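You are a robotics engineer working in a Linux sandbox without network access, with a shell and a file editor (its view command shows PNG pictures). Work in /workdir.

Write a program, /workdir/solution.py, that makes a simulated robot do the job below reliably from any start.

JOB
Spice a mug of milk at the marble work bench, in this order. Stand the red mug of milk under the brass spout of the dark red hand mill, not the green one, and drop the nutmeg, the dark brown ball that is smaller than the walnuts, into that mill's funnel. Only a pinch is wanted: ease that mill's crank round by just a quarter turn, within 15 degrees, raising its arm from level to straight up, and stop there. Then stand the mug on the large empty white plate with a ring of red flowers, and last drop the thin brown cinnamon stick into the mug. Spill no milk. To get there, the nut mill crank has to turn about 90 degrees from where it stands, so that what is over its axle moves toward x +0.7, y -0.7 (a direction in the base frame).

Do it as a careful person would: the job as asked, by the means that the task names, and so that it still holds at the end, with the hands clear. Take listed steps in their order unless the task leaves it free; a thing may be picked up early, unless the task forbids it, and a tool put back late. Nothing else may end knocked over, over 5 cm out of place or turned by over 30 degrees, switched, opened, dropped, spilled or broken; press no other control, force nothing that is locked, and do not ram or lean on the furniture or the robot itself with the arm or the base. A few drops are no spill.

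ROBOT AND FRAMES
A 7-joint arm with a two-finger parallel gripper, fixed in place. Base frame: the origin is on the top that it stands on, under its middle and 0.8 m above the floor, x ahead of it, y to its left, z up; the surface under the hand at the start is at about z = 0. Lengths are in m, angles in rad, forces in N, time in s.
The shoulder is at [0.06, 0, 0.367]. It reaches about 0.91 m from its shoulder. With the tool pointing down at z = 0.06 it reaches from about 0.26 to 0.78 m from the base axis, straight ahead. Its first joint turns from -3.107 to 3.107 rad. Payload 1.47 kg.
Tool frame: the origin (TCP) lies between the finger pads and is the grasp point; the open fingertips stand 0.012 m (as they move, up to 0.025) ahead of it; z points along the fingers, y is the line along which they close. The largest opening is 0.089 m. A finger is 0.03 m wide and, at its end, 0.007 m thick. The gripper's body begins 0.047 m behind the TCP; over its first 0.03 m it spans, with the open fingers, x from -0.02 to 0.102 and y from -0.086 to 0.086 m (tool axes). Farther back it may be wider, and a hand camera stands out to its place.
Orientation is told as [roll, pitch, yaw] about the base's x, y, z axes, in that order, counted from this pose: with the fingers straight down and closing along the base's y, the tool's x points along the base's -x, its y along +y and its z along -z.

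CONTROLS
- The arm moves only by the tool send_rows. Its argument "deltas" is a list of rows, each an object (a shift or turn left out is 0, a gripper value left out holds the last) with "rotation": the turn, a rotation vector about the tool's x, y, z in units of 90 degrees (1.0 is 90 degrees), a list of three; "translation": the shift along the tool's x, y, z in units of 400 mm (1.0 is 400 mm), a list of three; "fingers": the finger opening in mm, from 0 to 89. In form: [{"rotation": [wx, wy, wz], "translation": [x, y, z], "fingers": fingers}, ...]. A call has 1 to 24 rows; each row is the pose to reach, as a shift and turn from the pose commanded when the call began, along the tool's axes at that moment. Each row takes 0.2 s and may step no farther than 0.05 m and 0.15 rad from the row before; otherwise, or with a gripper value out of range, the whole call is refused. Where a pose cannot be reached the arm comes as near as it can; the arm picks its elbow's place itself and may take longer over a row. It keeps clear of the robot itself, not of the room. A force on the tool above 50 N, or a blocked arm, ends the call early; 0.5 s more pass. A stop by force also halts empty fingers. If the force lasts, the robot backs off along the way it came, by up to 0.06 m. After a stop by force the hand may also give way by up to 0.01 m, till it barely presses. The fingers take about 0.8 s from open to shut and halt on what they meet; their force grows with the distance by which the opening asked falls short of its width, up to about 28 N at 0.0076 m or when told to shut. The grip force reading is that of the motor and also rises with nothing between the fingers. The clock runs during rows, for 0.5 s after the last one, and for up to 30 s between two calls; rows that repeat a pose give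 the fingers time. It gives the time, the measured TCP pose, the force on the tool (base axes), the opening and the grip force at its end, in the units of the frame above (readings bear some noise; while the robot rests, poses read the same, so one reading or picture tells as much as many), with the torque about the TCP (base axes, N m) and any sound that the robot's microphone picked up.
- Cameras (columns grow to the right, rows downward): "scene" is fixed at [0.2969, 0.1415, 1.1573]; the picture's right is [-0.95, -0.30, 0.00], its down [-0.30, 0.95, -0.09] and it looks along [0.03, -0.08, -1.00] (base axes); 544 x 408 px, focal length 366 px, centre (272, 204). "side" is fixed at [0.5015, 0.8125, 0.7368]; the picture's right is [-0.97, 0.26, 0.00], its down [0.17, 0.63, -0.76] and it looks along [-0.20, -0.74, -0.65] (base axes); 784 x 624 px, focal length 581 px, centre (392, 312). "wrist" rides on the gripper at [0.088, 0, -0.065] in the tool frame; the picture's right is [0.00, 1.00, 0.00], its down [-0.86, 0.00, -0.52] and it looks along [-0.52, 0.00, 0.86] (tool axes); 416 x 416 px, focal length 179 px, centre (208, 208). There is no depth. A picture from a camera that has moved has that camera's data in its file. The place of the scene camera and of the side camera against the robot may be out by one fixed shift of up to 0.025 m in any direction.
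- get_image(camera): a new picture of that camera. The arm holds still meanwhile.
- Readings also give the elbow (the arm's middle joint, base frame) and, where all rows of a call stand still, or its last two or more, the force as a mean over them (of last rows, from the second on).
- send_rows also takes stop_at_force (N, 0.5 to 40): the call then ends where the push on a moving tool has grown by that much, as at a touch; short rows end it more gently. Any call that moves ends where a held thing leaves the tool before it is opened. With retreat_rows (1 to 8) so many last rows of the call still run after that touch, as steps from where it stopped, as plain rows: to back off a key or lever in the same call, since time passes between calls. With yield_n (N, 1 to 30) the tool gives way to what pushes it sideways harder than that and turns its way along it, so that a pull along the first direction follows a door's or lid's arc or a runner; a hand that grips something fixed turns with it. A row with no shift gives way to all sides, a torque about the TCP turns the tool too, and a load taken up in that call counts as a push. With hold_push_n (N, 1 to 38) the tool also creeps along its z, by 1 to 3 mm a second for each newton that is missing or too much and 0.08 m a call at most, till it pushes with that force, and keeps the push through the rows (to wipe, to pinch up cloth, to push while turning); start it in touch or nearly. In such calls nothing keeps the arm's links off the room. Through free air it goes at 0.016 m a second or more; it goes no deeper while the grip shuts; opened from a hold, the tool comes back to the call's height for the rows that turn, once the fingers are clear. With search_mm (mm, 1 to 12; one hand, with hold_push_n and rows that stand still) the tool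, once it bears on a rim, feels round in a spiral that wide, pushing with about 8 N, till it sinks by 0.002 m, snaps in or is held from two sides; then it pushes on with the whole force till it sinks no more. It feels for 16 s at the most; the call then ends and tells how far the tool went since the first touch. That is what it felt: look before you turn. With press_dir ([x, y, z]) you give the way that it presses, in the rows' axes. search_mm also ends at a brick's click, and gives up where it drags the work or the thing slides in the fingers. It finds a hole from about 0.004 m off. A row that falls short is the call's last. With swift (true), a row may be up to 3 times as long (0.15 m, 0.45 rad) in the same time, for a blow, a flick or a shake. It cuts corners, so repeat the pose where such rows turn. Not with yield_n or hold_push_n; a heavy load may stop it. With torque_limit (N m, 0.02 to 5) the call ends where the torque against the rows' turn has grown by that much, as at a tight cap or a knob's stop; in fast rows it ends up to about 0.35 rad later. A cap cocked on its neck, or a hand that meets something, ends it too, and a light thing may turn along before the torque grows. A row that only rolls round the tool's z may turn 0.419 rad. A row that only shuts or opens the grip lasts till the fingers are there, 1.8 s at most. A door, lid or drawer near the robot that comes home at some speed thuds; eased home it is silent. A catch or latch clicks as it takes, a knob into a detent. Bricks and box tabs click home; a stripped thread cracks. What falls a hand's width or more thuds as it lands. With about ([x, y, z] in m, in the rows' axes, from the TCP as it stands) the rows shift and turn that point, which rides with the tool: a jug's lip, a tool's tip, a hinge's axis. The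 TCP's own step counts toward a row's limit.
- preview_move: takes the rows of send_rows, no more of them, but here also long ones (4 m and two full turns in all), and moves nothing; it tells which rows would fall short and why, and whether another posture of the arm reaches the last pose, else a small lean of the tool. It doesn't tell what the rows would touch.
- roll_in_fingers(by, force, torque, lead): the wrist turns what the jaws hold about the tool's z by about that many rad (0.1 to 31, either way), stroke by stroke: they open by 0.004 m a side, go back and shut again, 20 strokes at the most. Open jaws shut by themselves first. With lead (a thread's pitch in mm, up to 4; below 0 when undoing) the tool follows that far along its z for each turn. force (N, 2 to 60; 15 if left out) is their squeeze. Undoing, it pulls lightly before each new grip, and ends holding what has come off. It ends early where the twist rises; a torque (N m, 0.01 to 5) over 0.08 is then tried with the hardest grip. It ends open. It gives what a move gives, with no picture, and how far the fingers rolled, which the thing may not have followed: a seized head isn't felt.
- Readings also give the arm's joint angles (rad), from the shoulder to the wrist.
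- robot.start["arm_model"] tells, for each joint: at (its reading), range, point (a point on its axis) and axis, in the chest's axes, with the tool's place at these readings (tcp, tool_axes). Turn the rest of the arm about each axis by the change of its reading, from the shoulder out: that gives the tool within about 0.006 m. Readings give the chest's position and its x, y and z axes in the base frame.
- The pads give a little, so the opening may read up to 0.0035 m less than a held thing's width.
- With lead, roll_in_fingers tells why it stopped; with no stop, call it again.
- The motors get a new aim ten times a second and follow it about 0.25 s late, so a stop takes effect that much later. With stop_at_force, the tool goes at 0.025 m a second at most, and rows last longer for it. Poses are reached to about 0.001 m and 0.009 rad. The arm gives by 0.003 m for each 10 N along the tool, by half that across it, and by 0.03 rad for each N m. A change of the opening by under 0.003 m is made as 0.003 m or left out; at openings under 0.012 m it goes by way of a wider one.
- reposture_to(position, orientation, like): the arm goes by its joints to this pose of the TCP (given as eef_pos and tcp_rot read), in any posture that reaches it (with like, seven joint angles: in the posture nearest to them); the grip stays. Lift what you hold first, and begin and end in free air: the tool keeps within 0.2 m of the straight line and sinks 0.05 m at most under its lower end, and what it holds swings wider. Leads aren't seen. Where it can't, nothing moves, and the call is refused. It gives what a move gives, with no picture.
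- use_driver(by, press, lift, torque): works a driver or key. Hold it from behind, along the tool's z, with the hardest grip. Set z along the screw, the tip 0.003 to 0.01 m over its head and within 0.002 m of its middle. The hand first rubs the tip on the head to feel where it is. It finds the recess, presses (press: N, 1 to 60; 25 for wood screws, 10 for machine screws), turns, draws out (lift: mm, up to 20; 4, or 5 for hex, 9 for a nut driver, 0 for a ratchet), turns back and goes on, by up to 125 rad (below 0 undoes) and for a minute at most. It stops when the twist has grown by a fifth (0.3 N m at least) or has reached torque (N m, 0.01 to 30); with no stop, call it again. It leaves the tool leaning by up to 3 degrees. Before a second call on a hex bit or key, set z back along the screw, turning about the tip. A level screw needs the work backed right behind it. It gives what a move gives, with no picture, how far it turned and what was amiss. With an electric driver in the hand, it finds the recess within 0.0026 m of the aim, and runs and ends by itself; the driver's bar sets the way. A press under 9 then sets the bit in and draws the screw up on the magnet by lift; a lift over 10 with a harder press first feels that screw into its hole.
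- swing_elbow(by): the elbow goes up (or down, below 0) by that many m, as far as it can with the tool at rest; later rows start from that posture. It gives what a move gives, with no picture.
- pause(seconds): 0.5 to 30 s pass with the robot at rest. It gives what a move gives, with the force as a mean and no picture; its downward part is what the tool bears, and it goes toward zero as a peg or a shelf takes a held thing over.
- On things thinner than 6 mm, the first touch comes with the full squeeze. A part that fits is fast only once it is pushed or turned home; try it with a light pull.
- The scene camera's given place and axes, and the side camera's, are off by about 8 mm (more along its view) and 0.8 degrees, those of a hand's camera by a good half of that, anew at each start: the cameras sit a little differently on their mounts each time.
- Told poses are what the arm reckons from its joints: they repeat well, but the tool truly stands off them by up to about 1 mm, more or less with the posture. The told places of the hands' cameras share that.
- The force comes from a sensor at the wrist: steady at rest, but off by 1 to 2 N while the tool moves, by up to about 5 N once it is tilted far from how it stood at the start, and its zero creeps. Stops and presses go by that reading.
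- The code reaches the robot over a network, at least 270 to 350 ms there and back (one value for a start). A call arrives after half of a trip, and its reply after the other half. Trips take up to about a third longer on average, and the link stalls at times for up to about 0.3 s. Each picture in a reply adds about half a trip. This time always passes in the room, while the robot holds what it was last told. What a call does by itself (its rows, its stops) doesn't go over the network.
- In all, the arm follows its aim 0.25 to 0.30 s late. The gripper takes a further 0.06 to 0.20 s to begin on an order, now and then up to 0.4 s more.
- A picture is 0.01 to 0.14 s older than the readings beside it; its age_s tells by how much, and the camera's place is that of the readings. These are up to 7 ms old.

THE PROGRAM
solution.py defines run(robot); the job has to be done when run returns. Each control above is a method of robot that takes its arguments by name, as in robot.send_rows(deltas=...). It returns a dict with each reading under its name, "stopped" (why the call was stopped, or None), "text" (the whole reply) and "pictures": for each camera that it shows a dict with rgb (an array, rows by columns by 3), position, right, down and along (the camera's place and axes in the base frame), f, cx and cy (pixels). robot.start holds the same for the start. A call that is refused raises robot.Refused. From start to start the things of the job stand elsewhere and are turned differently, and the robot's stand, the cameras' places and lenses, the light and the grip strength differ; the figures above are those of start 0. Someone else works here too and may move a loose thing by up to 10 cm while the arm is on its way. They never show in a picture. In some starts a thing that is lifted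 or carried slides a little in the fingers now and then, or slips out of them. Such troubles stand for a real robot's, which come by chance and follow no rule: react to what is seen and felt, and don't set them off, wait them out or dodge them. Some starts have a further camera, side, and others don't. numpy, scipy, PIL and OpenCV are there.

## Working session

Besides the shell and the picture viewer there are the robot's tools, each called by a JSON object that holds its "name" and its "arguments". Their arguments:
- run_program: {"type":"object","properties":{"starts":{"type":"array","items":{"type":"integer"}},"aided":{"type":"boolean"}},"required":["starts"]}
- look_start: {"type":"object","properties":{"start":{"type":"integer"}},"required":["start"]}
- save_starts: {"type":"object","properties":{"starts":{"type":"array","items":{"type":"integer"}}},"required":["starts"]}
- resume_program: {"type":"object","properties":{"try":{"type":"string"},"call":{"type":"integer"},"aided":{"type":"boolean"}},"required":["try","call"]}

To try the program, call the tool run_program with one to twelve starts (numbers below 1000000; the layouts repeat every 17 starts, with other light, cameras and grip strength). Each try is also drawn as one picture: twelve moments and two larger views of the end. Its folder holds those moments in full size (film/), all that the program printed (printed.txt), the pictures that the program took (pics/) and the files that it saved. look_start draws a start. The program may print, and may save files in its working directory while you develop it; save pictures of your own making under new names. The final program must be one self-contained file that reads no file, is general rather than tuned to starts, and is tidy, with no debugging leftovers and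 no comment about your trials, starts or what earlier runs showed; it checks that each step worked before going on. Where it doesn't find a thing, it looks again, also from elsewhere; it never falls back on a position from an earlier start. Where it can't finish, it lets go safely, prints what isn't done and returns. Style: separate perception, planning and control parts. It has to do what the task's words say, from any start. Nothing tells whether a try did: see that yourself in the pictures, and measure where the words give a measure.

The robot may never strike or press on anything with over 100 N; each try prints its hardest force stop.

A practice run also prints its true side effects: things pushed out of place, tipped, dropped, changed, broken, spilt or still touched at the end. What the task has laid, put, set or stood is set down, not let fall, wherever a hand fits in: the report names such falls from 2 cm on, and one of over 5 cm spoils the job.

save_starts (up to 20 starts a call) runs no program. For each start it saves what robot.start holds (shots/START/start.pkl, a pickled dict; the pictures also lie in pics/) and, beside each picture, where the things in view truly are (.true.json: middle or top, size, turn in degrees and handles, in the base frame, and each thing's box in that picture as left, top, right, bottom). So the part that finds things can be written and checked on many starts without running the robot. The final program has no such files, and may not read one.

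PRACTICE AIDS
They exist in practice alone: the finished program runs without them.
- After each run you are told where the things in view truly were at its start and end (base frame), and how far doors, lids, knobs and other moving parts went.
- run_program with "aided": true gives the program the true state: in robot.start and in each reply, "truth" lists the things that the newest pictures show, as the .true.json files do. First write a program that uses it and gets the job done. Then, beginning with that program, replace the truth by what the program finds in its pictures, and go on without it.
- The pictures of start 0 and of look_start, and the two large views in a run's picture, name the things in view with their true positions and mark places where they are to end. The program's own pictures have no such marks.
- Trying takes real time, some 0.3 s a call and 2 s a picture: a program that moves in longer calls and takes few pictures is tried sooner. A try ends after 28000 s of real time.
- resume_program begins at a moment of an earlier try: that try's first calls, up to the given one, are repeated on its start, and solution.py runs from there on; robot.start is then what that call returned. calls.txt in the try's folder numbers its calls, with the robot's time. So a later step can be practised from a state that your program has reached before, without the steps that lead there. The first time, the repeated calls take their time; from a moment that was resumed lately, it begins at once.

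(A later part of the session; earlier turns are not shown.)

```bash
cd /workdir && cat src/32_planner.py src/34_moves.py
```

```text
# ---------------------------------------------------------------- planning: postures and ways

Leg = namedtuple("Leg", "positions axes hand skip")
Plan = namedtuple("Plan", "cost choice legs postures")
JOINT_WEIGHTS = np.array([1.0, 1.0, 0.8, 0.8, 0.6, 0.6, 0.4])


def hand_shape(opening, load=NO_LOAD):
    """The hand's spheres with their safety margins, and those of what it holds."""
    body, fingers = hand_spheres(opening)
    return np.vstack([body + [0, 0, 0, 0.005], fingers + [0, 0, 0, 0.002], load])


def choices(*values):
    return np.array(list(itertools.product(*values)), float)


def make_leg(positions, axes, hand, skip=()):
    """A stretch of poses for each of many choices: positions (choices, poses, 3) and axes to match."""
    axes = axes[:, None] if axes.ndim == 3 else axes
    hand = np.broadcast_to(hand, (len(positions),) + hand.shape[-2:])[:, None]
    return Leg(positions, np.broadcast_to(axes, positions.shape + (3,)), hand, ("bench",) + tuple(skip))


def between(a, b, count):
    return a[:, None] + (b - a)[:, None] * np.linspace(0, 1, count)[:, None]


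def unlike(plans, least):
    """The plans without those that begin in nearly the same posture as an earlier one."""
    kept = []
    for plan in plans:
        if all(np.abs(plan.postures[0] - other.postures[0]).max() > least for other in kept):
            kept.append(plan)
    return kept


class Planner:
    """Finds which of many candidate movements the arm can make with room to spare, and free ways between postures."""

    def __init__(self, kinematics, world):
        self.kinematics, self.world, self.random = kinematics, world, np.random.default_rng(0)
        self.low, self.high = kinematics.low + 0.12, np.minimum(kinematics.high - 0.12, [9, 9, 9, 2.85, 9, 9, 9])

    def bearing(self, points):
        offset = points - self.kinematics.shoulder
        return np.arctan2(offset[..., 1], offset[..., 0])

    def past_pole(self, q):
        """Whether the hand has got behind the pole on the side from which the first joint can't follow it."""
        round_base = q[..., 0] + wrap(self.bearing(self.kinematics.pose(q)[0]) - q[..., 0])
        return np.abs(round_base - self.bearing(POLE) + np.pi) > np.pi

    def gap(self, spheres, skip=()):
        return (self.world.distance(spheres[..., :3], skip) - spheres[..., 3]).min(-1)

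    def arm_gap(self, q, hand):
        """The room between the arm's links and the world, and between the arm and itself."""
        links = self.kinematics.spheres(q, hand[..., hand.reshape(-1, *hand.shape[-2:])[0, :, 3] > 0.0125, :])
        out = self.gap(np.concatenate(links[1:6], -2)) - 0.01
        for inner, outer in ((links[:2], links[4:]), (links[2:4], links[6:])):
            a, b = np.concatenate(inner, -2)[..., :, None, :], np.concatenate(outer, -2)[..., None, :, :]
            apart = np.sqrt(sum((a[..., i] - b[..., i]) ** 2 for i in range(3))) - a[..., 3] - b[..., 3]
            out = np.minimum(out, apart.min((-1, -2)) - 0.004)
        return out

    def search(self, now, script, candidates, costs, starts=None, enough=8, rounds=8):
        """Plans for the candidates that can be followed, cheapest first.

        `script` turns candidates into legs. The first pose is reached in a posture of the planner's choice
        (or in the one from `starts`), and the rest as the robot's rows would move on from there.
        """
        order, plans = np.argsort(costs)[:np.isfinite(costs).sum()], []
        for chunk in [order[i:i + 200] for i in range(0, min(len(order), 3000), 200)]:
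            legs = script(candidates[chunk])
            room = np.min([self.gap(placed(l.hand, l.positions, l.axes), l.skip).min(1) for l in legs], 0)
            extra = costs[chunk] + 60 * np.maximum(0.02 - room, 0)
            free = np.flatnonzero(room > 0)
            free = free[np.argsort(extra[free])]
            for some in [free[i:i + 60] for i in range(0, len(free), 60)]:
                if starts is None:
                    some, q = self._first_postures(now, some, legs[0])
                else:
                    q = starts[chunk[some]]
                for k, cost, postures in self._followed(q, some, legs):
                    cost += extra[k] + (np.linalg.norm((postures[0] - now) * JOINT_WEIGHTS) if starts is None else 0)
                    own = [Leg(l.positions[k], l.axes[k], l.hand[k], l.skip) for l in legs]
                    plans.append(Plan(cost, candidates[chunk[k]], own, postures))
                rounds -= 1
                if len(plans) >= enough or not rounds:
                    return sorted(plans, key=lambda plan: plan.cost)
        return sorted(plans, key=lambda plan: plan.cost)

    def _first_postures(self, now, some, leg):
        seeds = max(8, 240 // len(some))
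        position, axes = leg.positions[some, :1], leg.axes[some, :1]
        offset = position - self.kinematics.shoulder
        q = self.random.uniform([-0.7, -0.4, -0.8, 1.0, -2.6, -0.6, -2.8], [0.7, 0.9, 0.8, 2.6, 2.6, 2.8, 2.8], (len(some), seeds, 7))
        q[..., 0] = wrap(q[..., 0] + np.arctan2(offset[..., 1], offset[..., 0]))
        q[:, 0], q[:, 1, 1:], q[:, 2, 1:6] = now, now[1:], [0.2, 0.0, 1.8, 0.0, 1.6]
        q, reached = self.kinematics.solve(q, position, axes, 22, 0.06)
        rounded = np.column_stack([np.repeat(some, seeds), np.round(q.reshape(-1, 7) / 0.5)])[reached.ravel()]
        distinct = np.unique(rounded, axis=0, return_index=True)[1]
        return rounded[distinct, 0].astype(int), q[reached][distinct]

    def _followed(self, q, some, legs):
        """(candidate, cost, postures) for those of the postures q from which the legs can be followed."""
        path, cost = q[:, None], np.zeros(len(q))
        low, high = np.minimum(self.low, self.kinematics.low + 0.06), self.high + 0.04
        room = np.full(len(q), np.inf)
        for leg in legs:
            if not len(some):
                return []
            fine, first = np.ones(len(some), bool), path.shape[1]
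            for k in range(leg.positions.shape[1]):
                q, reached = self.kinematics.solve(path[:, -1], leg.positions[some, k], leg.axes[some, k], 3)
                fine &= reached & (np.abs(q - path[:, -1]).max(1) < 0.45) & ((q > low) & (q < high)).all(1)
                path = np.concatenate([path, q[:, None]], 1)
            path, some, room = path[fine], some[fine], room[fine]
            if len(some):
                room = np.minimum(room, self.arm_gap(path[:, first:], leg.hand[some]).min(1))
            path, some, room = path[room > 0], some[room > 0], room[room > 0]
        if not len(some):
            return []
        squeeze = np.maximum(self.low + 0.3 - path, 0) + np.maximum(path - self.high + 0.3, 0)
        elbow = self.kinematics.frames(path)[3][0][..., 2].min(1)
        steps = np.abs(np.diff(path, axis=1)).max(2)
        cost = (8 * squeeze.max(1).sum(1) + 40 * np.maximum(0.035 - room, 0) + 8 * np.maximum(0.5 - elbow, 0)
                + 0.2 * steps.sum(1) + 8 * np.maximum(steps.max(1) - 0.2, 0) + 8 * self.past_pole(path[:, 0]))
        return zip(some, cost, path[:, 1:])

    def room(self, q, hand):
        return np.minimum(self.arm_gap(q, hand) + 0.015, self.gap(placed(hand, *self.kinematics.pose(q))))

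    def route(self, start, goal, hand):
        """Postures to pass on a free way, straight in the joints from each to the next; None if there is none."""
        ends = np.array([start, goal])
        tight = np.minimum(self.room(ends, hand) - 0.003, 0.03)

        def free(a, b):
            q = np.linspace(a, b, 2 + int(np.abs(a - b).max() / 0.04))
            wanted = (tight + 0.05 * np.abs(q[:, None] - ends).max(2)).min(1)
            return (self.room(q, hand) > np.minimum(wanted, 0.03)).all()

        if free(start, goal):
            return [goal]
        position, axes = self.kinematics.pose(ends)
        shifts = np.array([[h * UP - back * axes[i][:, 2] for i in (0, 1)] for h in (0.04, 0.1, 0.18, 0.28) for back in (0, 0.06)])
        raised, reached = self.kinematics.solve(np.broadcast_to(ends, (len(shifts), 2, 7)), position + shifts, axes, 10)
        for count, spread in ((150, 0.35), (400, 0.8)):
            anchors = np.vstack([ends, raised[reached]])
            a, b = anchors[self.random.integers(len(anchors), size=(2, count))]
            nodes = a + (b - a) * self.random.random((count, 1)) + self.random.normal(0, spread, (count, 7))
            nodes = np.clip(np.vstack([anchors[2:], nodes]), self.low, self.high)
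            nodes = np.vstack([ends, nodes[self.room(nodes, hand) > 0.03]])
            way = self._lazy_search(nodes, free)
            if way:
                return way
        return None

    @staticmethod
    def _lazy_search(nodes, free):
        lengths = cdist(nodes * JOINT_WEIGHTS, nodes * JOINT_WEIGHTS)
        lengths, checked = lengths + 0.1 * lengths ** 2 + 0.3, set()
        lengths[0, 1] = lengths[1, 0] = 0
        for _ in range(150):
            before = csgraph.dijkstra(sparse.csr_matrix(lengths), indices=1, return_predecessors=True)[1]
            way = [0]
            for _ in nodes:
                if before[way[-1]] >= 0:
                    way.append(before[way[-1]])
            if way[-1] != 1:
                return None
            for edge in zip(way, way[1:]):
                if edge not in checked and not free(*nodes[list(edge)]):
                    lengths[edge] = lengths[edge[::-1]] = 0
                    break
                checked.add(edge)
            else:
                return list(nodes[way[1:]])
        return None

    def pieces(self, start, goal):
        """A straight way in the joints, cut so that the tool goes nearly straight, and never dips, in each piece."""
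        for count in range(1, 9):
            stops = np.linspace(start, goal, count + 1)
            way = self.kinematics.pose(np.linspace(stops[:-1], stops[1:], 12))[0]
            strays = max(rods_distance(w, [(w[0], w[-1] + 1e-6, 0)]).max() for w in np.swapaxes(way, 0, 1))
            if strays < 0.12 and (way[..., 2].min(0) > np.minimum(way[0, :, 2], way[-1, :, 2]) - 0.025).all():
                break
        return stops[1:]
# ---------------------------------------------------------------- planning: the movements of the job

YAWS, FINE_YAWS = np.arange(24) * np.pi / 12, np.arange(72) * np.pi / 36
MUG_LEANS, MUG_GRIP_HEIGHT, MUG_GRIP_BACK, MUG_ENTRY_LIFT = (0.78, -1.2, 0.66, -1.4), 0.056, 0.005, 0.014
CRANK_OPENING = 0.05
SHARES = np.linspace(0, 1, 22)
ARCH = np.sin(np.pi * SHARES).clip(0) ** 0.75
Held = namedtuple("Held", "kind centre axis home")


def plan_look(planner, now, camera, target, distance, tilts=(0.15, 0.45), yaw=None, load=NO_LOAD):
    """Poses from which the hand camera (its place and direction in the tool frame) has a clear sight of a target."""
    place, along = camera
    sight = np.array(beads(place + 0.06 * along, place + (distance - 0.07) * along, 0.013, 10))
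    hand = hand_shape(OPEN, load) + [0, 0, 0, 0.025]

    def script(c):
        axes = tool_axes(c[:, 0], c[:, 1] - np.arctan2(-along[0], along[2]))
        position = (target - axes @ (place + distance * along))[:, None]
        return [make_leg(position, axes, hand), make_leg(position, axes, sight, LOOSE + ("handle", "crank", "clutter"))]

    candidates = choices(YAWS, tilts)
    costs = 0.8 * candidates[:, 1] + (0 if yaw is None else 2.5 * np.abs(wrap(candidates[:, 0] - yaw)))
    return planner.search(now, script, candidates, costs)


def survey_aims(planner, mill, now, rows=(0.24, 0.56)):
    """Spots that cover the bench in front of the mill, in one sweep round the robot that starts on the nearer side."""
    aims = mill.to_base([(u, w + 0.05 * (-1) ** i, 0) for i, u in enumerate(rows) for w in (-0.33, -0.11, 0.11, 0.33)])
    behind = planner.bearing(POLE)
    angles, offset = behind - (behind - planner.bearing(aims)) % (2 * np.pi), aims - planner.kinematics.shoulder
    reach = np.clip(np.hypot(offset[:, 0], offset[:, 1]), 0.27, 0.65)
    aims = (planner.kinematics.shoulder * [1, 1, 0] + reach[:, None] * heading(angles))[np.argsort(angles)]
    here = planner.bearing(planner.kinematics.pose(now)[0])
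    return aims if here - angles.min() < angles.max() - here else aims[::-1]


def mug_grip(foot, yaw):
    return foot + MUG_GRIP_HEIGHT * UP - MUG_GRIP_BACK * heading(yaw)


def mug_load(lean, handle):
    """Spheres in the tool frame round the held mug; `handle` is its handle's direction, counted from the tool's yaw."""
    rings = ((0.010, 0.026, 0.013), (0.036, 0.018, 0.024), (0.066, 0.029, 0.014))
    spheres = np.array([[*p, size] for z, radius, size in rings for p in hoop([0, 0, z], radius, 2, 10)]
                       + [[r, 0, z, 0.0135] for r, z in HANDLE_CURVE[1:4]])
    spheres[:, :3] = (spheres[:, :3] @ turn(2, handle).T - mug_grip(np.zeros(3), 0.0)) @ tool_axes(0.0, lean)
    return spheres


def mug_place_on(world, plate):
    """Where the mug is to stand: in the middle of the plate, or as near to it as leaves room round the mug."""
    places = np.vstack([hoop(plate.position + PLATE_FLOOR * UP, r) for r in (0, 0.006, 0.012, 0.018)])
    room = world.distance(places[:, None] + np.outer([0.04, 0.07], UP), LOOSE + ("handle", "bench", "clutter")).min(1)
    return places[np.argmax(np.minimum(room, MUG_RADIUS + 0.025) - 0.1 * np.linalg.norm(places - places[0], axis=1))]


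def under_spout(world, foot):
    return np.linalg.norm((foot - world.mill.to_base(SPOUT))[..., :2], axis=-1) < 0.075


def mug_approach(foot, yaw, lean, skip):
    axes, grip = tool_axes(yaw, lean), mug_grip(foot, yaw)
    return make_leg(between(grip - 0.09 * axes[..., 2] + 0.004 * UP, grip, 4), axes, hand_shape(OPEN), skip)


def plan_mug_grasp(planner, now, mug, goal, leans=MUG_LEANS):
    """Ways to take the mug by its sides from which it can be carried upright to the goal. Their choice is (yaw, lean)."""
    for lean in leans:
        candidates = choices(FINE_YAWS, [lean])
        clear = np.abs(np.cos(candidates[:, 0] - mug.yaw))
        candidates, clear = candidates[clear > 0.6], clear[clear > 0.6]
        grasps = unlike(planner.search(now, lambda c: [mug_approach(mug.position, c[:, 0], lean, ["mug"])], candidates,
                                       4 * np.maximum(0.8 - clear, 0)), 0.3)[:40]
        carries = plan_mug_carry(planner, np.array([g.postures[-1] for g in grasps]), [g.cost for g in grasps],
                                 lean, [mug.yaw - g.choice[0] for g in grasps], mug.position[2], goal) if grasps else []
        if carries:
            return [grasps[i] for i in dict.fromkeys(int(c.choice[0]) for c in carries)]
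    return []


def way_round(angle, long):
    return wrap(angle) - 2 * np.pi * long * np.sign(wrap(angle))


def sweep_round(planner, a, b, yaws, bulge, long_sweep, long_twist):
    """Level ways round the robot from the points a to the points b, and the tool's yaws along them."""
    centre, first = planner.kinematics.shoulder * [1, 1, 0], planner.bearing(a)
    sweep = way_round(planner.bearing(b) - first, long_sweep)
    swing = sweep + way_round(yaws[1] - yaws[0] - sweep, long_twist)
    near, far = [np.linalg.norm((p - centre)[:, :2], axis=1, keepdims=True) for p in (a, b)]
    radius = near + (far - near) * SHARES + bulge[:, None] * ARCH
    return centre + radius[..., None] * heading(first[:, None] + sweep[:, None] * SHARES), yaws[0][:, None] + swing[:, None] * SHARES


def carry_choices(planner, postures, costs, goal, arrivals, rises):
    """Candidates (start, rise, bulge, long sweep, long twist, then the arrival's choice, yaw first) and their costs."""
    position, axes = planner.kinematics.pose(postures)
    ends = {}
    for plan in arrivals:
        own = plan.cost - np.linalg.norm((plan.postures[0] - postures[0]) * JOINT_WEIGHTS)
        ends[tuple(plan.choice)] = min(own, ends.get(tuple(plan.choice), np.inf))
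    sweep = planner.bearing(goal) - planner.bearing(position)
    c = choices(range(len(ends)), range(len(postures)), rises, (0, 0.05, -0.05, 0.12), (0, 1)[:1 + int(np.abs(wrap(sweep)).max() > 2)], (0, 1))
    end, i = c[:, :2].T.astype(int)
    c = np.column_stack([c[:, 1:], np.array(list(ends))[end]])
    twist = way_round(c[:, 5] - tool_angles(axes)[0][i] - sweep[i], c[:, 4])
    return c, (np.array(costs)[i] + np.array(list(ends.values()))[end] + 0.4 * np.abs(twist) + 20 * c[:, 1]
               + 8 * np.abs(c[:, 2]) + planner.random.uniform(0, 1.2, len(c)))


def plan_mug_carry(planner, postures, costs, lean, handles, floor, goal):
    """Low, level ways for the held mug. Legs: out and up, across, down, in to the goal, and the empty hand's way back."""
    hands, skip = np.array([hand_shape(0.076, mug_load(lean, handle)) for handle in handles]), ("mug", "handle")
    position, axes = planner.kinematics.pose(postures)
    yaws = tool_angles(axes)[0]

    def slide(place, yaw, style):
        """The level way in under the spout: along the fingers, long or short, or along the spout itself."""
        ways = np.array([0.09 * heading(yaw), 0.065 * heading(yaw), -0.065 * heading(planner.world.mill.yaw + 0 * yaw)])
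        return ways[style.astype(int), np.arange(len(yaw))] * under_spout(planner.world, place)[..., None]

    def arrival(yaw, style, loaded):
        over, back = mug_grip(goal, yaw) + MUG_ENTRY_LIFT * UP, mug_approach(goal, yaw, lean, skip)
        return [make_leg(between(over - slide(goal, yaw, style), over, 4), tool_axes(yaw, lean), loaded, skip + ("plate",)),
                back._replace(positions=back.positions[:, ::-1])]

    def script(c):
        i, (lift, bulge, long_sweep, long_twist, yaw, style) = c[:, 0].astype(int), c[:, 1:].T
        raised = position[i] + np.maximum(floor + MUG_GRIP_HEIGHT + MUG_ENTRY_LIFT - position[i, 2:], 0) * UP
        out, (way_in, way_back) = raised - slide(position[i], yaws[i], style), arrival(yaw, style, hands[i])
        across, turning = sweep_round(planner, out, way_in.positions[:, 0], (yaws[i], yaw), bulge, long_sweep, long_twist)
        across[..., 2] = MUG_GRIP_HEIGHT + max(floor, goal[2]) + lift[:, None]
        leave = np.concatenate([between(raised, out, 4), between(out, across[:, 0], 4)[:, 1:]], 1)
        return [make_leg(leave, tool_axes(yaws[i], lean), hands[i], skip + ("plate",)),
                make_leg(across, tool_axes(turning, lean), hands[i], skip),
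                make_leg(between(across[:, -1], way_in.positions[:, 0], 4), tool_axes(yaw, lean), hands[i], skip + ("plate",)),
                way_in, way_back]

    ends = choices(FINE_YAWS, range(3))
    arrivals = planner.search(postures[0], lambda c: arrival(*c.T, hands[0, :-3]), ends, 0.3 * ends[:, 1], enough=np.inf)
    if not arrivals:
        return []
    candidates, costs = carry_choices(planner, postures, costs, goal, arrivals, (0.036, 0.06, 0.1, 0.14))
    return planner.search(postures[0], script, candidates, costs, postures[candidates[:, 0].astype(int)], rounds=12)


def slender(kind):
    return kind.length > 2 * kind.width


def pick_opening(kind):
    return kind.width + (0.024 if slender(kind) else 0.03)


def pick_pose(kind, thing, axes):
    """The TCP's place at which the pads straddle a small thing with their lowest corner just above what it lies on."""
    down = -axes[..., 2, :]
    corner = 0.015 * np.abs(down[..., 0]) + (pick_opening(kind) / 2 + 0.007) * np.abs(down[..., 1])
    beyond = (kind.width / 2 - 0.0018 - corner) / down[..., 2]
    to_low_corner = 0.008 * slender(kind) * np.clip(down[..., :1] / 0.15, -1, 1) * axes[..., 0] * [1, 1, 0]
    return thing.position + (beyond - tip_reach(kind.width))[..., None] * axes[..., 2] - to_low_corner


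def hold_of(kind, thing, position, axes):
    """How a small thing sits in the tool frame once the fingers have centred it."""
    along = heading(thing.yaw) @ axes * [1, 0, 1] if slender(kind) else np.array([1.0, 0, 0])
    return Held(kind, (thing.position - position) @ axes * [1, 0, 1], along / np.linalg.norm(along), thing)


def plan_pick(planner, now, kind, thing, spot):
    """Ways to pinch a small thing across its width, first those from which it can be carried on to a spot.

    The second leg runs from a pose with a good sight of the thing down to it.
    """
    def script(c):
        axes = tool_axes(thing.yaw + c[:, 0] + c[:, 1], c[:, 2], c[:, 3])
        grip = pick_pose(kind, thing, axes)
        way = between(grip - 0.10 * axes[..., 2], grip, 5)
        return [make_leg(way[:, :1], axes, hand_shape(OPEN)), make_leg(way, axes, hand_shape(pick_opening(kind)), [kind])]

    askew = (0, 0.2, -0.2, 0.4, -0.4, 0.55, -0.55) if slender(kind) else np.arange(-5, 7) * np.pi / 12
    candidates = choices((0, np.pi), askew, (0, 0.15, -0.15, 0.3, -0.3, 0.45, -0.45), (0, 0.08, -0.08))
    costs = np.abs(candidates[:, 1:]) @ ([4.0, 8.0, 25.0] if slender(kind) else [1.2, 5.0, 12.0])
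    picks = unlike(planner.search(now, script, candidates, costs + planner.random.uniform(0, 0.5, len(costs))), 0.35)[:16]
    if not picks:
        return []
    holds = [hold_of(kind, thing, p.legs[1].positions[-1], p.legs[1].axes[-1]) for p in picks]
    onward = plan_delivery(planner, np.array([p.postures[0] for p in picks]), [p.cost for p in picks], holds, spot)
    return [picks[i] for i in dict.fromkeys([int(plan.choice[0]) for plan in onward] + list(range(len(picks))))]


def small_load(held):
    half = (held.kind.length - held.kind.width) / 2 * held.axis
    return np.array(beads(held.centre - half, held.centre + half, held.kind.width / 2 + 0.002, 7))


def drop_legs(kind, spot, yaw, lean, centres, hand):
    """Down until the held thing's middle is at the spot, and back up with the fingers a little open."""
    axes = tool_axes(yaw, lean)
    position = spot - (axes @ centres[..., None])[..., 0]
    way = between(position + 0.075 * UP - 0.02 * axes[..., 2], position, 4)
    return [make_leg(way, axes, hand, [kind]), make_leg(way[:, ::-1], axes, hand_shape(kind.width + 0.016), [kind])]


def drop_costs(kind, yaw, lean, along):
    """A slender thing has to go into a mouth with one end well down."""
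    slope = np.abs(np.sum(tool_axes(yaw, lean)[..., 2, :] * along, -1))
    return 0.7 * np.abs(lean) + (np.where(slope > 0.7, 6 * np.abs(slope - 0.83), np.inf) + 0.7 * (lean > 0) if slender(kind) else 0)


def drop_choices(kind):
    return choices(YAWS, np.arange(-1.35, 1.1, 0.15) if slender(kind) else (0, 0.25, -0.25, 0.5, -0.5))


def plan_drop(planner, now, held, spot):
    """Ways to lower the held thing to a spot in the mouth of a vessel, in whatever posture suits that best."""
    candidates, hand = drop_choices(held.kind), hand_shape(held.kind.width, small_load(held))
    return planner.search(now, lambda c: drop_legs(held.kind, spot, *c.T, held.centre, hand), candidates,
                          drop_costs(held.kind, *candidates.T, held.axis))


def plan_delivery(planner, postures, costs, holds, spot):
    """Ways to carry a small thing from the given postures to a spot in a mouth. Legs: across, down, and back up."""
    kind, (position, axes) = holds[0].kind, planner.kinematics.pose(postures)
    yaws, leans, sides = tool_angles(axes)
    hands = np.array([hand_shape(kind.width, small_load(held)) for held in holds])
    centres, alongs = np.array([held.centre for held in holds]), np.array([held.axis for held in holds])

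    def script(c):
        i, (hump, bulge, long_sweep, long_twist, yaw, lean) = c[:, 0].astype(int), c[:, 1:].T
        down, up = drop_legs(kind, spot, yaw, lean, centres[i], hands[i])
        a, b = position[i], down.positions[:, 0]
        across, turning = sweep_round(planner, a, b, (yaws[i], yaw), bulge, long_sweep, long_twist)
        across[..., 2] = a[:, 2:] + (b - a)[:, 2:] * SHARES + hump[:, None] * ARCH
        tilting = leans[i, None] + (lean - leans[i])[:, None] * SHARES, sides[i, None] * (1 - SHARES)
        return [make_leg(across, tool_axes(turning, *tilting), hands[i], [kind]), down, up]

    ends = drop_choices(kind)
    ends = ends[np.isfinite(drop_costs(kind, *ends.T, alongs[:, None]).min(0) if slender(kind) else ends[:, 0])]
    arrivals = planner.search(postures[0], lambda c: drop_legs(kind, spot, *c.T, centres[0], hand_shape(kind.width)),
                              ends, np.zeros(len(ends)), enough=np.inf)
    if not arrivals:
        return []
    candidates, costs = carry_choices(planner, postures, costs, spot, arrivals, (0, 0.05, 0.11))
    i = candidates[:, 0].astype(int)
    return planner.search(postures[0], script, candidates, costs + drop_costs(kind, *candidates[:, 5:].T, alongs[i]), postures[i], rounds=12)


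def plan_crank(planner, now, mill, start, end):
    """Ways to pinch the crank's knob and lead it along its circle. Legs: in, round, and out."""
    angles = np.linspace(start, end, 13)

    def script(c):
        side, skew, first, last = c.T[..., None]
        rise = angles + first + (last - first) * angles / (np.pi / 2)
        along = -np.stack([np.cos(rise) * np.cos(skew), np.sin(skew) + 0 * rise, np.sin(rise) * np.cos(skew)], -1)
        closing = side[..., None] * np.stack([np.sin(rise), 0 * rise, -np.cos(rise)], -1)
        axes = mill.axes @ np.stack([np.cross(closing, along), closing, along], -1)
        way = mill.to_base(knob_centre(angles) + [0, 0.003, 0] - 0.008 * along)
        ends = [between(way[:, k] - 0.085 * axes[:, k, :, 2], way[:, k], 4) for k in (0, -1)]
        return [make_leg(ends[0], axes[:, 0], hand_shape(CRANK_OPENING), ["crank"]), make_leg(way, axes, hand_shape(0.022), ["crank"]),
                make_leg(ends[1][:, ::-1], axes[:, -1], hand_shape(CRANK_OPENING), ["crank"])]

    candidates = choices((1, -1), (0, 0.2, -0.1), (0.5, 0.3, 0.7, 0.9), (-0.13, -0.35, -0.55, 0.1))
    return planner.search(now, script, candidates, np.abs(candidates[:, 1:] - [0, 0.5, -0.13]) @ [4.0, 2.0, 2.0])
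```

{"name": "run_program", "arguments": {"starts": [17,18,20,21,26,27,28,30], "aided": true}}

```text
start 17: the program ran to its end; ended at 133 s after 63 calls; force stops 0; side effects: none; picture: runs/008_start17/film.png
truly, at the start (base frame, m): enamel mug middle [0.447, 0.094, 0.038], turned 28.0 degrees; spot under the nut mill spout top [0.576, -0.152, 0.0], turned -135.0 degrees; nutmeg middle [0.231, 0.21, 0.009], turned -155.0 degrees; nut mill hopper top [0.651, -0.226, 0.23], turned -135.0 degrees; nut mill crank middle [0.527, -0.261, 0.19], turned to -0.0 degrees (shut 0.0, open 360.0); dessert plate middle [0.354, 0.316, 0.011], turned -169.0 degrees; cinnamon stick middle [0.217, -0.005, 0.005], turned 2.0 degrees
truly, at the end (base frame, m): enamel mug middle [0.575, -0.137, 0.038], turned 99.0 degrees; spot under the nut mill spout top [0.576, -0.152, 0.0], turned -135.0 degrees; nutmeg middle [0.231, 0.21, 0.009], turned -155.0 degrees; nut mill hopper top [0.651, -0.226, 0.23], turned -135.0 degrees; nut mill crank middle [0.527, -0.261, 0.19], turned to -0.0 degrees (shut 0.0, open 360.0); dessert plate middle [0.354, 0.316, 0.011], turned -169.0 degrees; cinnamon stick middle [0.217, -0.005, 0.005], turned 2.0 degrees; bench cloth middle [0.577, 0.228, 0.001], its own corners [[0.574, 0.341, 0.001], [0.467, 0.22, 0.001], [0.47, 0.214, 0.002], [0.574, 0.337, 0.003]], 56% lying open; rock salt lump middle [0.682, 0.329, 0.012], turned -135.0 degrees; garlic clove middle [0.255, 0.099, 0.011], turned -135.0 degrees; rock salt lump middle [0.689, 0.354, 0.012], turned 105.0 degrees; salt saucer middle [0.693, 0.34, 0.008], turned -136.0 degrees; rock salt lump middle [0.707, 0.336, 0.012], turned -15.0 degrees; walnut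 middle [0.733, 0.139, 0.025], turned -50.0 degrees; walnut middle [0.723, 0.101, 0.025], turned -104.0 degrees; nut bowl middle [0.739, 0.117, 0.021], turned -135.0 degrees
truly, parts that move: nut mill crank turns from 0 (shut) to 360 (open) degrees: -0 at the start, -0 to -0 on the way, -0 at the end; nutcracker lever turns from -75 (shut) to 11 (open) degrees: -75 at the start, -75 to -75 on the way, -75 at the end; coffee mill crank turns from 0 (shut) to 360 (open) degrees: 90 at the start, 90 to 90 on the way, 90 at the end; coffee machine start button slides from 0 (shut) to 2 (open) mm: -0 at the start, -0 to -0 on the way, -0 at the end
Trouble: no free way to take the nutmeg.
Trouble: no free way to take the nutmeg.
Trouble: no free way to take the nutmeg.
Trouble: no free way to take the nutmeg.
Trouble: no free way to take the nutmeg.
Trouble: no free way to take the nutmeg.
Not done: drop the nutmeg into the funnel; turn the crank by a quarter turn; stand the mug on the plate; drop the cinnamon stick into the mug.
wall 323 calls 63 pics 22

start 18: the program ran to its end; ended at 433 s after 234 calls; force stops 0; side effects: none; picture: runs/008_start18/film.png
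truly, at the start (base frame, m): enamel mug middle [0.411, 0.142, 0.038], turned -153.0 degrees; spot under the nut mill spout top [0.576, -0.152, 0.0], turned -135.0 degrees; nutmeg middle [0.385, -0.028, 0.009], turned 130.0 degrees; nut mill hopper top [0.651, -0.226, 0.23], turned -135.0 degrees; nut mill crank middle [0.527, -0.261, 0.19], turned to -0.0 degrees (shut 0.0, open 360.0); dessert plate middle [0.346, 0.35, 0.011], turned 74.0 degrees; cinnamon stick middle [0.418, 0.023, 0.005], turned -114.0 degrees; tea glass middle [0.668, -0.225, 0.712], turned -80.0 degrees; coffee mill crank middle [0.381, -0.496, 0.263], turned to 90.0 degrees (shut 0.0, open 360.0)
truly, at the end (base frame, m): enamel mug middle [0.355, 0.348, 0.044], turned -15.0 degrees; spot under the nut mill spout top [0.576, -0.152, 0.0], turned -135.0 degrees; nutmeg middle [9.129, -26.877, -100.803], turned -169.0 degrees; nut mill hopper top [0.651, -0.226, 0.23], turned -135.0 degrees; nut mill crank middle [0.571, -0.305, 0.253], turned to 89.2 degrees (shut 0.0, open 360.0); dessert plate middle [0.346, 0.35, 0.011], turned 74.0 degrees; cinnamon stick middle [0.418, 0.024, 0.005], turned -115.0 degrees; garlic clove middle [0.255, 0.099, 0.011], turned -135.0 degrees; coffee bean tin middle [0.375, -0.163, 0.043], turned -135.0 degrees; soup spoon middle [0.233, -0.106, 0.003], turned -45.0 degrees; bench cloth middle [0.577, 0.228, 0.001], its own corners [[0.574, 0.341, 0.001], [0.467, 0.22, 0.001], [0.47, 0.214, 0.002], [0.574, 0.337, 0.003]], 56% lying open; walnut middle [0.723, 0.101, 0.025], turned -104.0 degrees; walnut middle [0.733, 0.139, 0.025], turned -50.0 degrees; nut bowl middle [0.739, 0.117, 0.021], turned -135.0 degrees; walnut middle [0.761, 0.111, 0.025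], turned -11.0 degrees; nutcracker lever middle [0.757, -0.092, 0.235], turned to -75.0 degrees (shut -75.0, open 11.0)
truly, parts that move: nut mill crank turns from 0 (shut) to 360 (open) degrees: -0 at the start, -0 to 89.2 on the way, 89.2 at the end; coffee mill crank turns from 0 (shut) to 360 (open) degrees: 90 at the start, 90 to 90 on the way, 90 at the end; nutcracker lever turns from -75 (shut) to 11 (open) degrees: -75 at the start, -75 to -75 on the way, -75 at the end; coffee machine start button slides from 0 (shut) to 2 (open) mm: -0 at the start, -0 to -0 on the way, -0 at the end
Trouble: the mug has slid down in the fingers.
Trouble: no free way to take the nutmeg.
Trouble: no free way to take the nutmeg.
Trouble: the mug is not where it was seen.
Trouble: the mug is not where it was seen.
Trouble: the mug is not where it was seen.
Trouble: the mug is not where it was seen.
Trouble: the mug is not where it was seen.
Trouble: the mug is not where it was seen.
Not done: drop the cinnamon stick into the mug.
wall 1744 calls 234 pics 76

start 20: the program ran to its end; ended at 256 s after 120 calls; force stops 0; side effects: spilled 3 ml or g; something was spilt; picture: runs/008_start20/film.png
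truly, at the start (base frame, m): enamel mug middle [0.439, 0.144, 0.038], turned -129.0 degrees; spot under the nut mill spout top [0.576, -0.152, 0.0], turned -135.0 degrees; nutmeg middle [0.541, 0.114, 0.009], turned 7.0 degrees; nut mill hopper top [0.651, -0.226, 0.23], turned -135.0 degrees; nut mill crank middle [0.527, -0.261, 0.19], turned to -0.0 degrees (shut 0.0, open 360.0); dessert plate middle [0.375, 0.339, 0.011], turned 149.0 degrees; cinnamon stick middle [0.196, 0.077, 0.005], turned -110.0 degrees
truly, at the end (base frame, m): enamel mug middle [0.38, 0.331, 0.044], turned -44.0 degrees; spot under the nut mill spout top [0.576, -0.152, 0.0], turned -135.0 degrees; nutmeg middle [9.136, -26.869, -100.799], turned -92.0 degrees; nut mill hopper top [0.651, -0.226, 0.23], turned -135.0 degrees; nut mill crank middle [0.571, -0.305, 0.253], turned to 89.5 degrees (shut 0.0, open 360.0); dessert plate middle [0.375, 0.339, 0.011], turned 149.0 degrees; cinnamon stick middle [0.369, 0.341, 0.027], turned -59.0 degrees; bench cloth middle [0.572, 0.213, 0.001], its own corners [[0.57, 0.325, 0.001], [0.463, 0.205, 0.001], [0.465, 0.2, 0.002], [0.569, 0.322, 0.003]], 55% lying open; garlic clove middle [0.255, 0.099, 0.011], turned -135.0 degrees; rock salt lump middle [0.682, 0.329, 0.012], turned -135.0 degrees; rock salt lump middle [0.689, 0.354, 0.012], turned 105.0 degrees; salt saucer middle [0.693, 0.34, 0.008], turned -136.0 degrees; rock salt lump middle [0.707, 0.336, 0.012], turned -15.0 degrees; walnut middle [0.733, 0.139, 0.025], turned -50.0 degrees
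truly, parts that move: nut mill crank turns from 0 (shut) to 360 (open) degrees: -0 at the start, -0 to 89.5 on the way, 89.5 at the end; nutcracker lever turns from -75 (shut) to 11 (open) degrees: -75 at the start, -75 to -75 on the way, -75 at the end; coffee mill crank turns from 0 (shut) to 360 (open) degrees: 90 at the start, 90 to 90 on the way, 90 at the end; coffee machine start button slides from 0 (shut) to 2 (open) mm: -0 at the start, -0 to -0 on the way, -0 at the end
Trouble: the mug has slipped.
The job is done.
wall 1126 calls 120 pics 29

start 21: the program ran to its end; ended at 562 s after 281 calls; force stops 0; side effects: none; picture: runs/008_start21/film.png
truly, at the start (base frame, m): enamel mug middle [0.261, 0.238, 0.038], turned -179.0 degrees; spot under the nut mill spout top [0.612, -0.117, 0.0], turned -135.0 degrees; nutmeg middle [0.195, 0.026, 0.009], turned 103.0 degrees; nut mill hopper top [0.686, -0.191, 0.23], turned -135.0 degrees; nut mill crank middle [0.563, -0.226, 0.19], turned to -0.0 degrees (shut 0.0, open 360.0); dessert plate middle [0.51, 0.542, 0.011], turned -153.0 degrees; cinnamon stick middle [0.357, 0.12, 0.005], turned 43.0 degrees
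truly, at the end (base frame, m): enamel mug middle [0.521, 0.535, 0.044], turned -5.0 degrees; spot under the nut mill spout top [0.612, -0.117, 0.0], turned -135.0 degrees; nutmeg middle [9.164, -26.842, -100.799], turned 12.0 degrees; nut mill hopper top [0.686, -0.191, 0.23], turned -135.0 degrees; nut mill crank middle [0.606, -0.269, 0.253], turned to 88.9 degrees (shut 0.0, open 360.0); dessert plate middle [0.51, 0.542, 0.011], turned -153.0 degrees; cinnamon stick middle [0.356, 0.118, 0.005], turned 42.0 degrees; garlic clove middle [0.29, 0.134, 0.011], turned -135.0 degrees; soup spoon middle [0.269, -0.071, 0.003], turned -45.0 degrees; coffee bean tin middle [0.41, -0.127, 0.043], turned -135.0 degrees; bench cloth middle [0.612, 0.264, 0.001], its own corners [[0.609, 0.376, 0.001], [0.503, 0.255, 0.001], [0.505, 0.25, 0.002], [0.609, 0.372, 0.003]], 56% lying open; coffee cup middle [0.149, -0.159, 0.033], turned -179.0 degrees; coffee saucer middle [0.159, -0.159, 0.008], turned -133.0 degrees; walnut middle [0.758, 0.136, 0.025], turned -104.0 degrees; walnut middle [0.768, 0.174, 0.025], turned -50.0 degrees; nut bowl middle [0.774, 0.152, 0.021], turned -135.0 degrees
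truly, parts that move: nut mill crank turns from 0 (shut) to 360 (open) degrees: -0 at the start, -0 to 88.9 on the way, 88.9 at the end; nutcracker lever turns from -75 (shut) to 11 (open) degrees: -75 at the start, -75 to -75 on the way, -75 at the end; coffee mill crank turns from 0 (shut) to 360 (open) degrees: 90 at the start, 90 to 90 on the way, 90 at the end; coffee machine start button slides from 0 (shut) to 2 (open) mm: -0 at the start, -0 to -0 on the way, -0 at the end
Trouble: the mug is not where it was seen.
Trouble: the mug is not where it was seen.
Trouble: the mug is not where it was seen.
Trouble: the mug is not where it was seen.
Trouble: the mug is not where it was seen.
Trouble: the mug is not where it was seen.
Not done: drop the cinnamon stick into the mug.
wall 2345 calls 281 pics 112

start 26: the program ran to its end; ended at 249 s after 117 calls; force stops 0; side effects: none; picture: runs/008_start26/film.png
truly, at the start (base frame, m): enamel mug middle [0.374, 0.188, 0.038], turned -140.0 degrees; spot under the nut mill spout top [0.612, -0.117, 0.0], turned -135.0 degrees; nutmeg middle [0.357, -0.027, 0.009], turned -35.0 degrees; nut mill hopper top [0.686, -0.191, 0.23], turned -135.0 degrees; nut mill crank middle [0.563, -0.226, 0.19], turned to -0.0 degrees (shut 0.0, open 360.0); dessert plate middle [0.518, 0.497, 0.011], turned 98.0 degrees; cinnamon stick middle [0.213, 0.195, 0.005], turned 14.0 degrees; tea glass middle [0.575, -0.319, 0.712], turned -114.0 degrees; tea glass middle [0.641, -0.256, 0.712], turned -58.0 degrees; coffee mill crank middle [0.417, -0.46, 0.263], turned to 90.0 degrees (shut 0.0, open 360.0); tea glass middle [0.696, -0.313, 0.712], turned -52.0 degrees; tea glass middle [0.703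, -0.19, 0.712], turned -80.0 degrees; tea glass middle [0.759, -0.249, 0.712], turned -107.0 degrees
truly, at the end (base frame, m): enamel mug middle [0.53, 0.491, 0.044], turned -29.0 degrees; spot under the nut mill spout top [0.612, -0.117, 0.0], turned -135.0 degrees; nutmeg middle [9.169, -26.839, -100.797], turned -120.0 degrees; nut mill hopper top [0.686, -0.191, 0.23], turned -135.0 degrees; nut mill crank middle [0.605, -0.268, 0.253], turned to 87.8 degrees (shut 0.0, open 360.0); dessert plate middle [0.518, 0.497, 0.011], turned 98.0 degrees; cinnamon stick middle [0.517, 0.496, 0.025], turned -22.0 degrees; rock salt lump middle [0.724, 0.389, 0.012], turned 105.0 degrees; rock salt lump middle [0.718, 0.364, 0.012], turned -135.0 degrees; salt saucer middle [0.728, 0.375, 0.008], turned -136.0 degrees; bench cloth middle [0.612, 0.264, 0.001], its own corners [[0.609, 0.376, 0.001], [0.503, 0.255, 0.001], [0.505, 0.25, 0.002], [0.609, 0.372, 0.003]], 56% lying open; rock salt lump middle [0.743, 0.371, 0.012], turned -15.0 degrees; brass mortar middle [0.841, 0.29, 0.039], turned -135.0 degrees
truly, parts that move: nut mill crank turns from 0 (shut) to 360 (open) degrees: -0 at the start, -0.2 to 87.8 on the way, 87.8 at the end; coffee mill crank turns from 0 (shut) to 360 (open) degrees: 90 at the start, 90 to 90 on the way, 90 at the end; coffee machine start button slides from 0 (shut) to 2 (open) mm: -0 at the start, -0 to -0 on the way, -0 at the end; nutcracker lever turns from -75 (shut) to 11 (open) degrees: -75 at the start, -75 to -75 on the way, -75 at the end
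Trouble: the cinnamon stick has slipped out.
Trouble: the cinnamon stick has slipped out.
The job is done.
wall 909 calls 117 pics 29

start 27: the program ran to its end; ended at 109 s after 52 calls; force stops 0; side effects: none; picture: runs/008_start27/film.png
truly, at the start (base frame, m): enamel mug middle [0.459, 0.028, 0.038], turned -102.0 degrees; spot under the nut mill spout top [0.541, -0.187, 0.0], turned -135.0 degrees; nutmeg middle [0.331, -0.021, 0.009], turned -111.0 degrees; nut mill hopper top [0.615, -0.262, 0.23], turned -135.0 degrees; nut mill crank middle [0.492, -0.296, 0.19], turned to -0.0 degrees (shut 0.0, open 360.0); dessert plate middle [0.401, 0.333, 0.011], turned 139.0 degrees; cinnamon stick middle [0.278, 0.119, 0.005], turned -148.0 degrees; tea glass middle [0.57, -0.327, 0.712], turned -58.0 degrees; tea glass middle [0.632, -0.26, 0.712], turned -80.0 degrees; coffee mill crank middle [0.346, -0.531, 0.263], turned to 90.0 degrees (shut 0.0, open 360.0); tea glass middle [0.698, -0.2, 0.712], turned -58.0 degrees
truly, at the end (base frame, m): enamel mug middle [0.543, -0.2, 0.038], turned -72.0 degrees; spot under the nut mill spout top [0.541, -0.187, 0.0], turned -135.0 degrees; nutmeg middle [0.331, -0.021, 0.009], turned -111.0 degrees; nut mill hopper top [0.615, -0.262, 0.23], turned -135.0 degrees; nut mill crank middle [0.492, -0.296, 0.19], turned to -0.0 degrees (shut 0.0, open 360.0); dessert plate middle [0.401, 0.333, 0.011], turned 139.0 degrees; cinnamon stick middle [0.278, 0.119, 0.005], turned -148.0 degrees; bench cloth middle [0.541, 0.193, 0.001], its own corners [[0.539, 0.305, 0.001], [0.432, 0.185, 0.001], [0.434, 0.179, 0.002], [0.539, 0.301, 0.003]], 56% lying open; rock salt lump middle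 [0.647, 0.293, 0.012], turned -135.0 degrees; rock salt lump middle [0.654, 0.319, 0.012], turned 105.0 degrees; salt saucer middle [0.658, 0.304, 0.008], turned -136.0 degrees; rock salt lump middle [0.672, 0.3, 0.012], turned -15.0 degrees; garlic clove middle [0.219, 0.064, 0.011], turned -135.0 degrees; walnut middle [0.698, 0.103, 0.025], turned -50.0 degrees; walnut middle [0.688, 0.065, 0.025], turned -104.0 degrees; nut bowl middle [0.704, 0.081, 0.021], turned -135.0 degrees
truly, parts that move: nut mill crank turns from 0 (shut) to 360 (open) degrees: -0 at the start, -0 to -0 on the way, -0 at the end; coffee mill crank turns from 0 (shut) to 360 (open) degrees: 90 at the start, 90 to 90 on the way, 90 at the end; nutcracker lever turns from -75 (shut) to 11 (open) degrees: -75 at the start, -75 to -75 on the way, -75 at the end
Trouble: no free way to take the nutmeg.
Trouble: no free way to take the nutmeg.
Trouble: no free way to take the nutmeg.
Trouble: no free way to take the nutmeg.
Trouble: no free way to take the nutmeg.
Trouble: no free way to take the nutmeg.
Not done: drop the nutmeg into the funnel; turn the crank by a quarter turn; stand the mug on the plate; drop the cinnamon stick into the mug.
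wall 252 calls 52 pics 17

start 28: the program ran to its end; ended at 331 s after 175 calls; force stops 0; side effects: none; picture: runs/008_start28/film.png
truly, at the start (base frame, m): enamel mug middle [0.436, 0.1, 0.038], turned -91.0 degrees; spot under the nut mill spout top [0.612, -0.117, 0.0], turned -135.0 degrees; nutmeg middle [0.293, -0.023, 0.009], turned -57.0 degrees; nut mill hopper top [0.686, -0.191, 0.23], turned -135.0 degrees; nut mill crank middle [0.563, -0.226, 0.19], turned to -0.0 degrees (shut 0.0, open 360.0); dessert plate middle [0.583, 0.564, 0.011], turned 132.0 degrees; cinnamon stick middle [0.353, 0.239, 0.005], turned -15.0 degrees; coffee mill crank middle [0.417, -0.46, 0.263], turned to 90.0 degrees (shut 0.0, open 360.0); tea glass middle [0.831, -0.068, 0.712], turned -87.0 degrees
truly, at the end (base frame, m): enamel mug middle [0.596, 0.562, 0.044], turned -2.0 degrees; spot under the nut mill spout top [0.612, -0.117, 0.0], turned -135.0 degrees; nutmeg middle [9.157, -26.836, -100.806], turned -59.0 degrees; nut mill hopper top [0.686, -0.191, 0.23], turned -135.0 degrees; nut mill crank middle [0.606, -0.269, 0.253], turned to 88.5 degrees (shut 0.0, open 360.0); dessert plate middle [0.583, 0.564, 0.011], turned 132.0 degrees; cinnamon stick middle [0.353, 0.241, 0.005], turned 163.0 degrees; garlic clove middle [0.29, 0.134, 0.011], turned -135.0 degrees; bench cloth middle [0.612, 0.264, 0.001], its own corners [[0.609, 0.376, 0.001], [0.503, 0.255, 0.001], [0.505, 0.25, 0.002], [0.609, 0.372, 0.003]], 56% lying open; soup spoon middle [0.269, -0.071, 0.003], turned -45.0 degrees; coffee bean tin middle [0.41, -0.127, 0.043], turned -135.0 degrees; rock salt lump middle [0.718, 0.364, 0.012], turned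 -135.0 degrees; rock salt lump middle [0.724, 0.389, 0.012], turned 105.0 degrees; salt saucer middle [0.728, 0.375, 0.008], turned -136.0 degrees; rock salt lump middle [0.743, 0.371, 0.012], turned -15.0 degrees; walnut middle [0.758, 0.136, 0.025], turned -104.0 degrees
truly, parts that move: nut mill crank turns from 0 (shut) to 360 (open) degrees: -0 at the start, -0 to 88.5 on the way, 88.5 at the end; coffee mill crank turns from 0 (shut) to 360 (open) degrees: 90 at the start, 90 to 90 on the way, 90 at the end; coffee machine start button slides from 0 (shut) to 2 (open) mm: -0 at the start, -0 to -0 on the way, -0 at the end; nutcracker lever turns from -75 (shut) to 11 (open) degrees: -75 at the start, -75 to -75 on the way, -75 at the end
Trouble: the mug is not where it was seen.
Trouble: the mug is not where it was seen.
Trouble: the mug is not where it was seen.
Trouble: the mug is not where it was seen.
Trouble: the mug is not where it was seen.
Trouble: the mug is not where it was seen.
Not done: drop the cinnamon stick into the mug.
wall 1402 calls 175 pics 60

start 30: the program ran to its end; ended at 389 s after 184 calls; force stops 0; side effects: none; picture: runs/008_start30/film.png
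truly, at the start (base frame, m): enamel mug middle [0.444, 0.028, 0.038], turned -160.0 degrees; spot under the nut mill spout top [0.541, -0.187, 0.0], turned -135.0 degrees; nutmeg middle [0.285, -0.126, 0.009], turned 1.0 degrees; nut mill hopper top [0.615, -0.262, 0.23], turned -135.0 degrees; nut mill crank middle [0.492, -0.296, 0.19], turned to -0.0 degrees (shut 0.0, open 360.0); dessert plate middle [0.49, 0.472, 0.011], turned -123.0 degrees; cinnamon stick middle [0.279, 0.025, 0.005], turned -83.0 degrees; nutcracker lever middle [0.722, -0.128, 0.235], turned to -75.0 degrees (shut -75.0, open 11.0); coffee mill crank middle [0.346, -0.531, 0.263], turned to 90.0 degrees (shut 0.0, open 360.0)
truly, at the end (base frame, m): enamel mug middle [0.505, 0.467, 0.044], turned -20.0 degrees; spot under the nut mill spout top [0.541, -0.187, 0.0], turned -135.0 degrees; nutmeg middle [9.098, -26.91, -100.8], turned -143.0 degrees; nut mill hopper top [0.615, -0.262, 0.23], turned -135.0 degrees; nut mill crank middle [0.537, -0.341, 0.253], turned to 90.8 degrees (shut 0.0, open 360.0); dessert plate middle [0.49, 0.472, 0.011], turned -123.0 degrees; cinnamon stick middle [0.286, 0.024, 0.005], turned -84.0 degrees; garlic clove middle [0.219, 0.064, 0.011], turned -135.0 degrees; soup spoon middle [0.198, -0.141, 0.003], turned -45.0 degrees; coffee bean tin middle [0.339, -0.198, 0.043], turned -135.0 degrees; bench cloth middle [0.541, 0.193, 0.001], its own corners [[0.539, 0.305, 0.001], [0.432, 0.185, 0.001], [0.434, 0.179, 0.002], [0.539, 0.301, 0.003]], 56% lying open; coffee cup middle [0.078, -0.23, 0.033], turned -179.0 degrees; coffee saucer middle [0.088, -0.23, 0.008], turned -133.0 degrees; walnut middle [0.688, 0.066, 0.025], turned -104.0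 degrees; walnut middle [0.698, 0.103, 0.025], turned -50.0 degrees; grounds cup middle [0.343, -0.385, 0.018], turned -135.0 degrees
truly, parts that move: nut mill crank turns from 0 (shut) to 360 (open) degrees: -0 at the start, -0 to 90.8 on the way, 90.8 at the end; nutcracker lever turns from -75 (shut) to 11 (open) degrees: -75 at the start, -75 to -75 on the way, -75 at the end; coffee mill crank turns from 0 (shut) to 360 (open) degrees: 90 at the start, 90 to 90 on the way, 90 at the end; coffee machine start button slides from 0 (shut) to 2 (open) mm: -0 at the start, -0 to -0 on the way, -0 at the end
Trouble: the mug is not where it was seen.
Trouble: the mug is not where it was seen.
Trouble: the mug is not where it was seen.
Trouble: the mug is not where it was seen.
Trouble: the mug is not where it was seen.
Trouble: the mug is not where it was seen.
Not done: drop the cinnamon stick into the mug.
wall 1535 calls 184 pics 64
```

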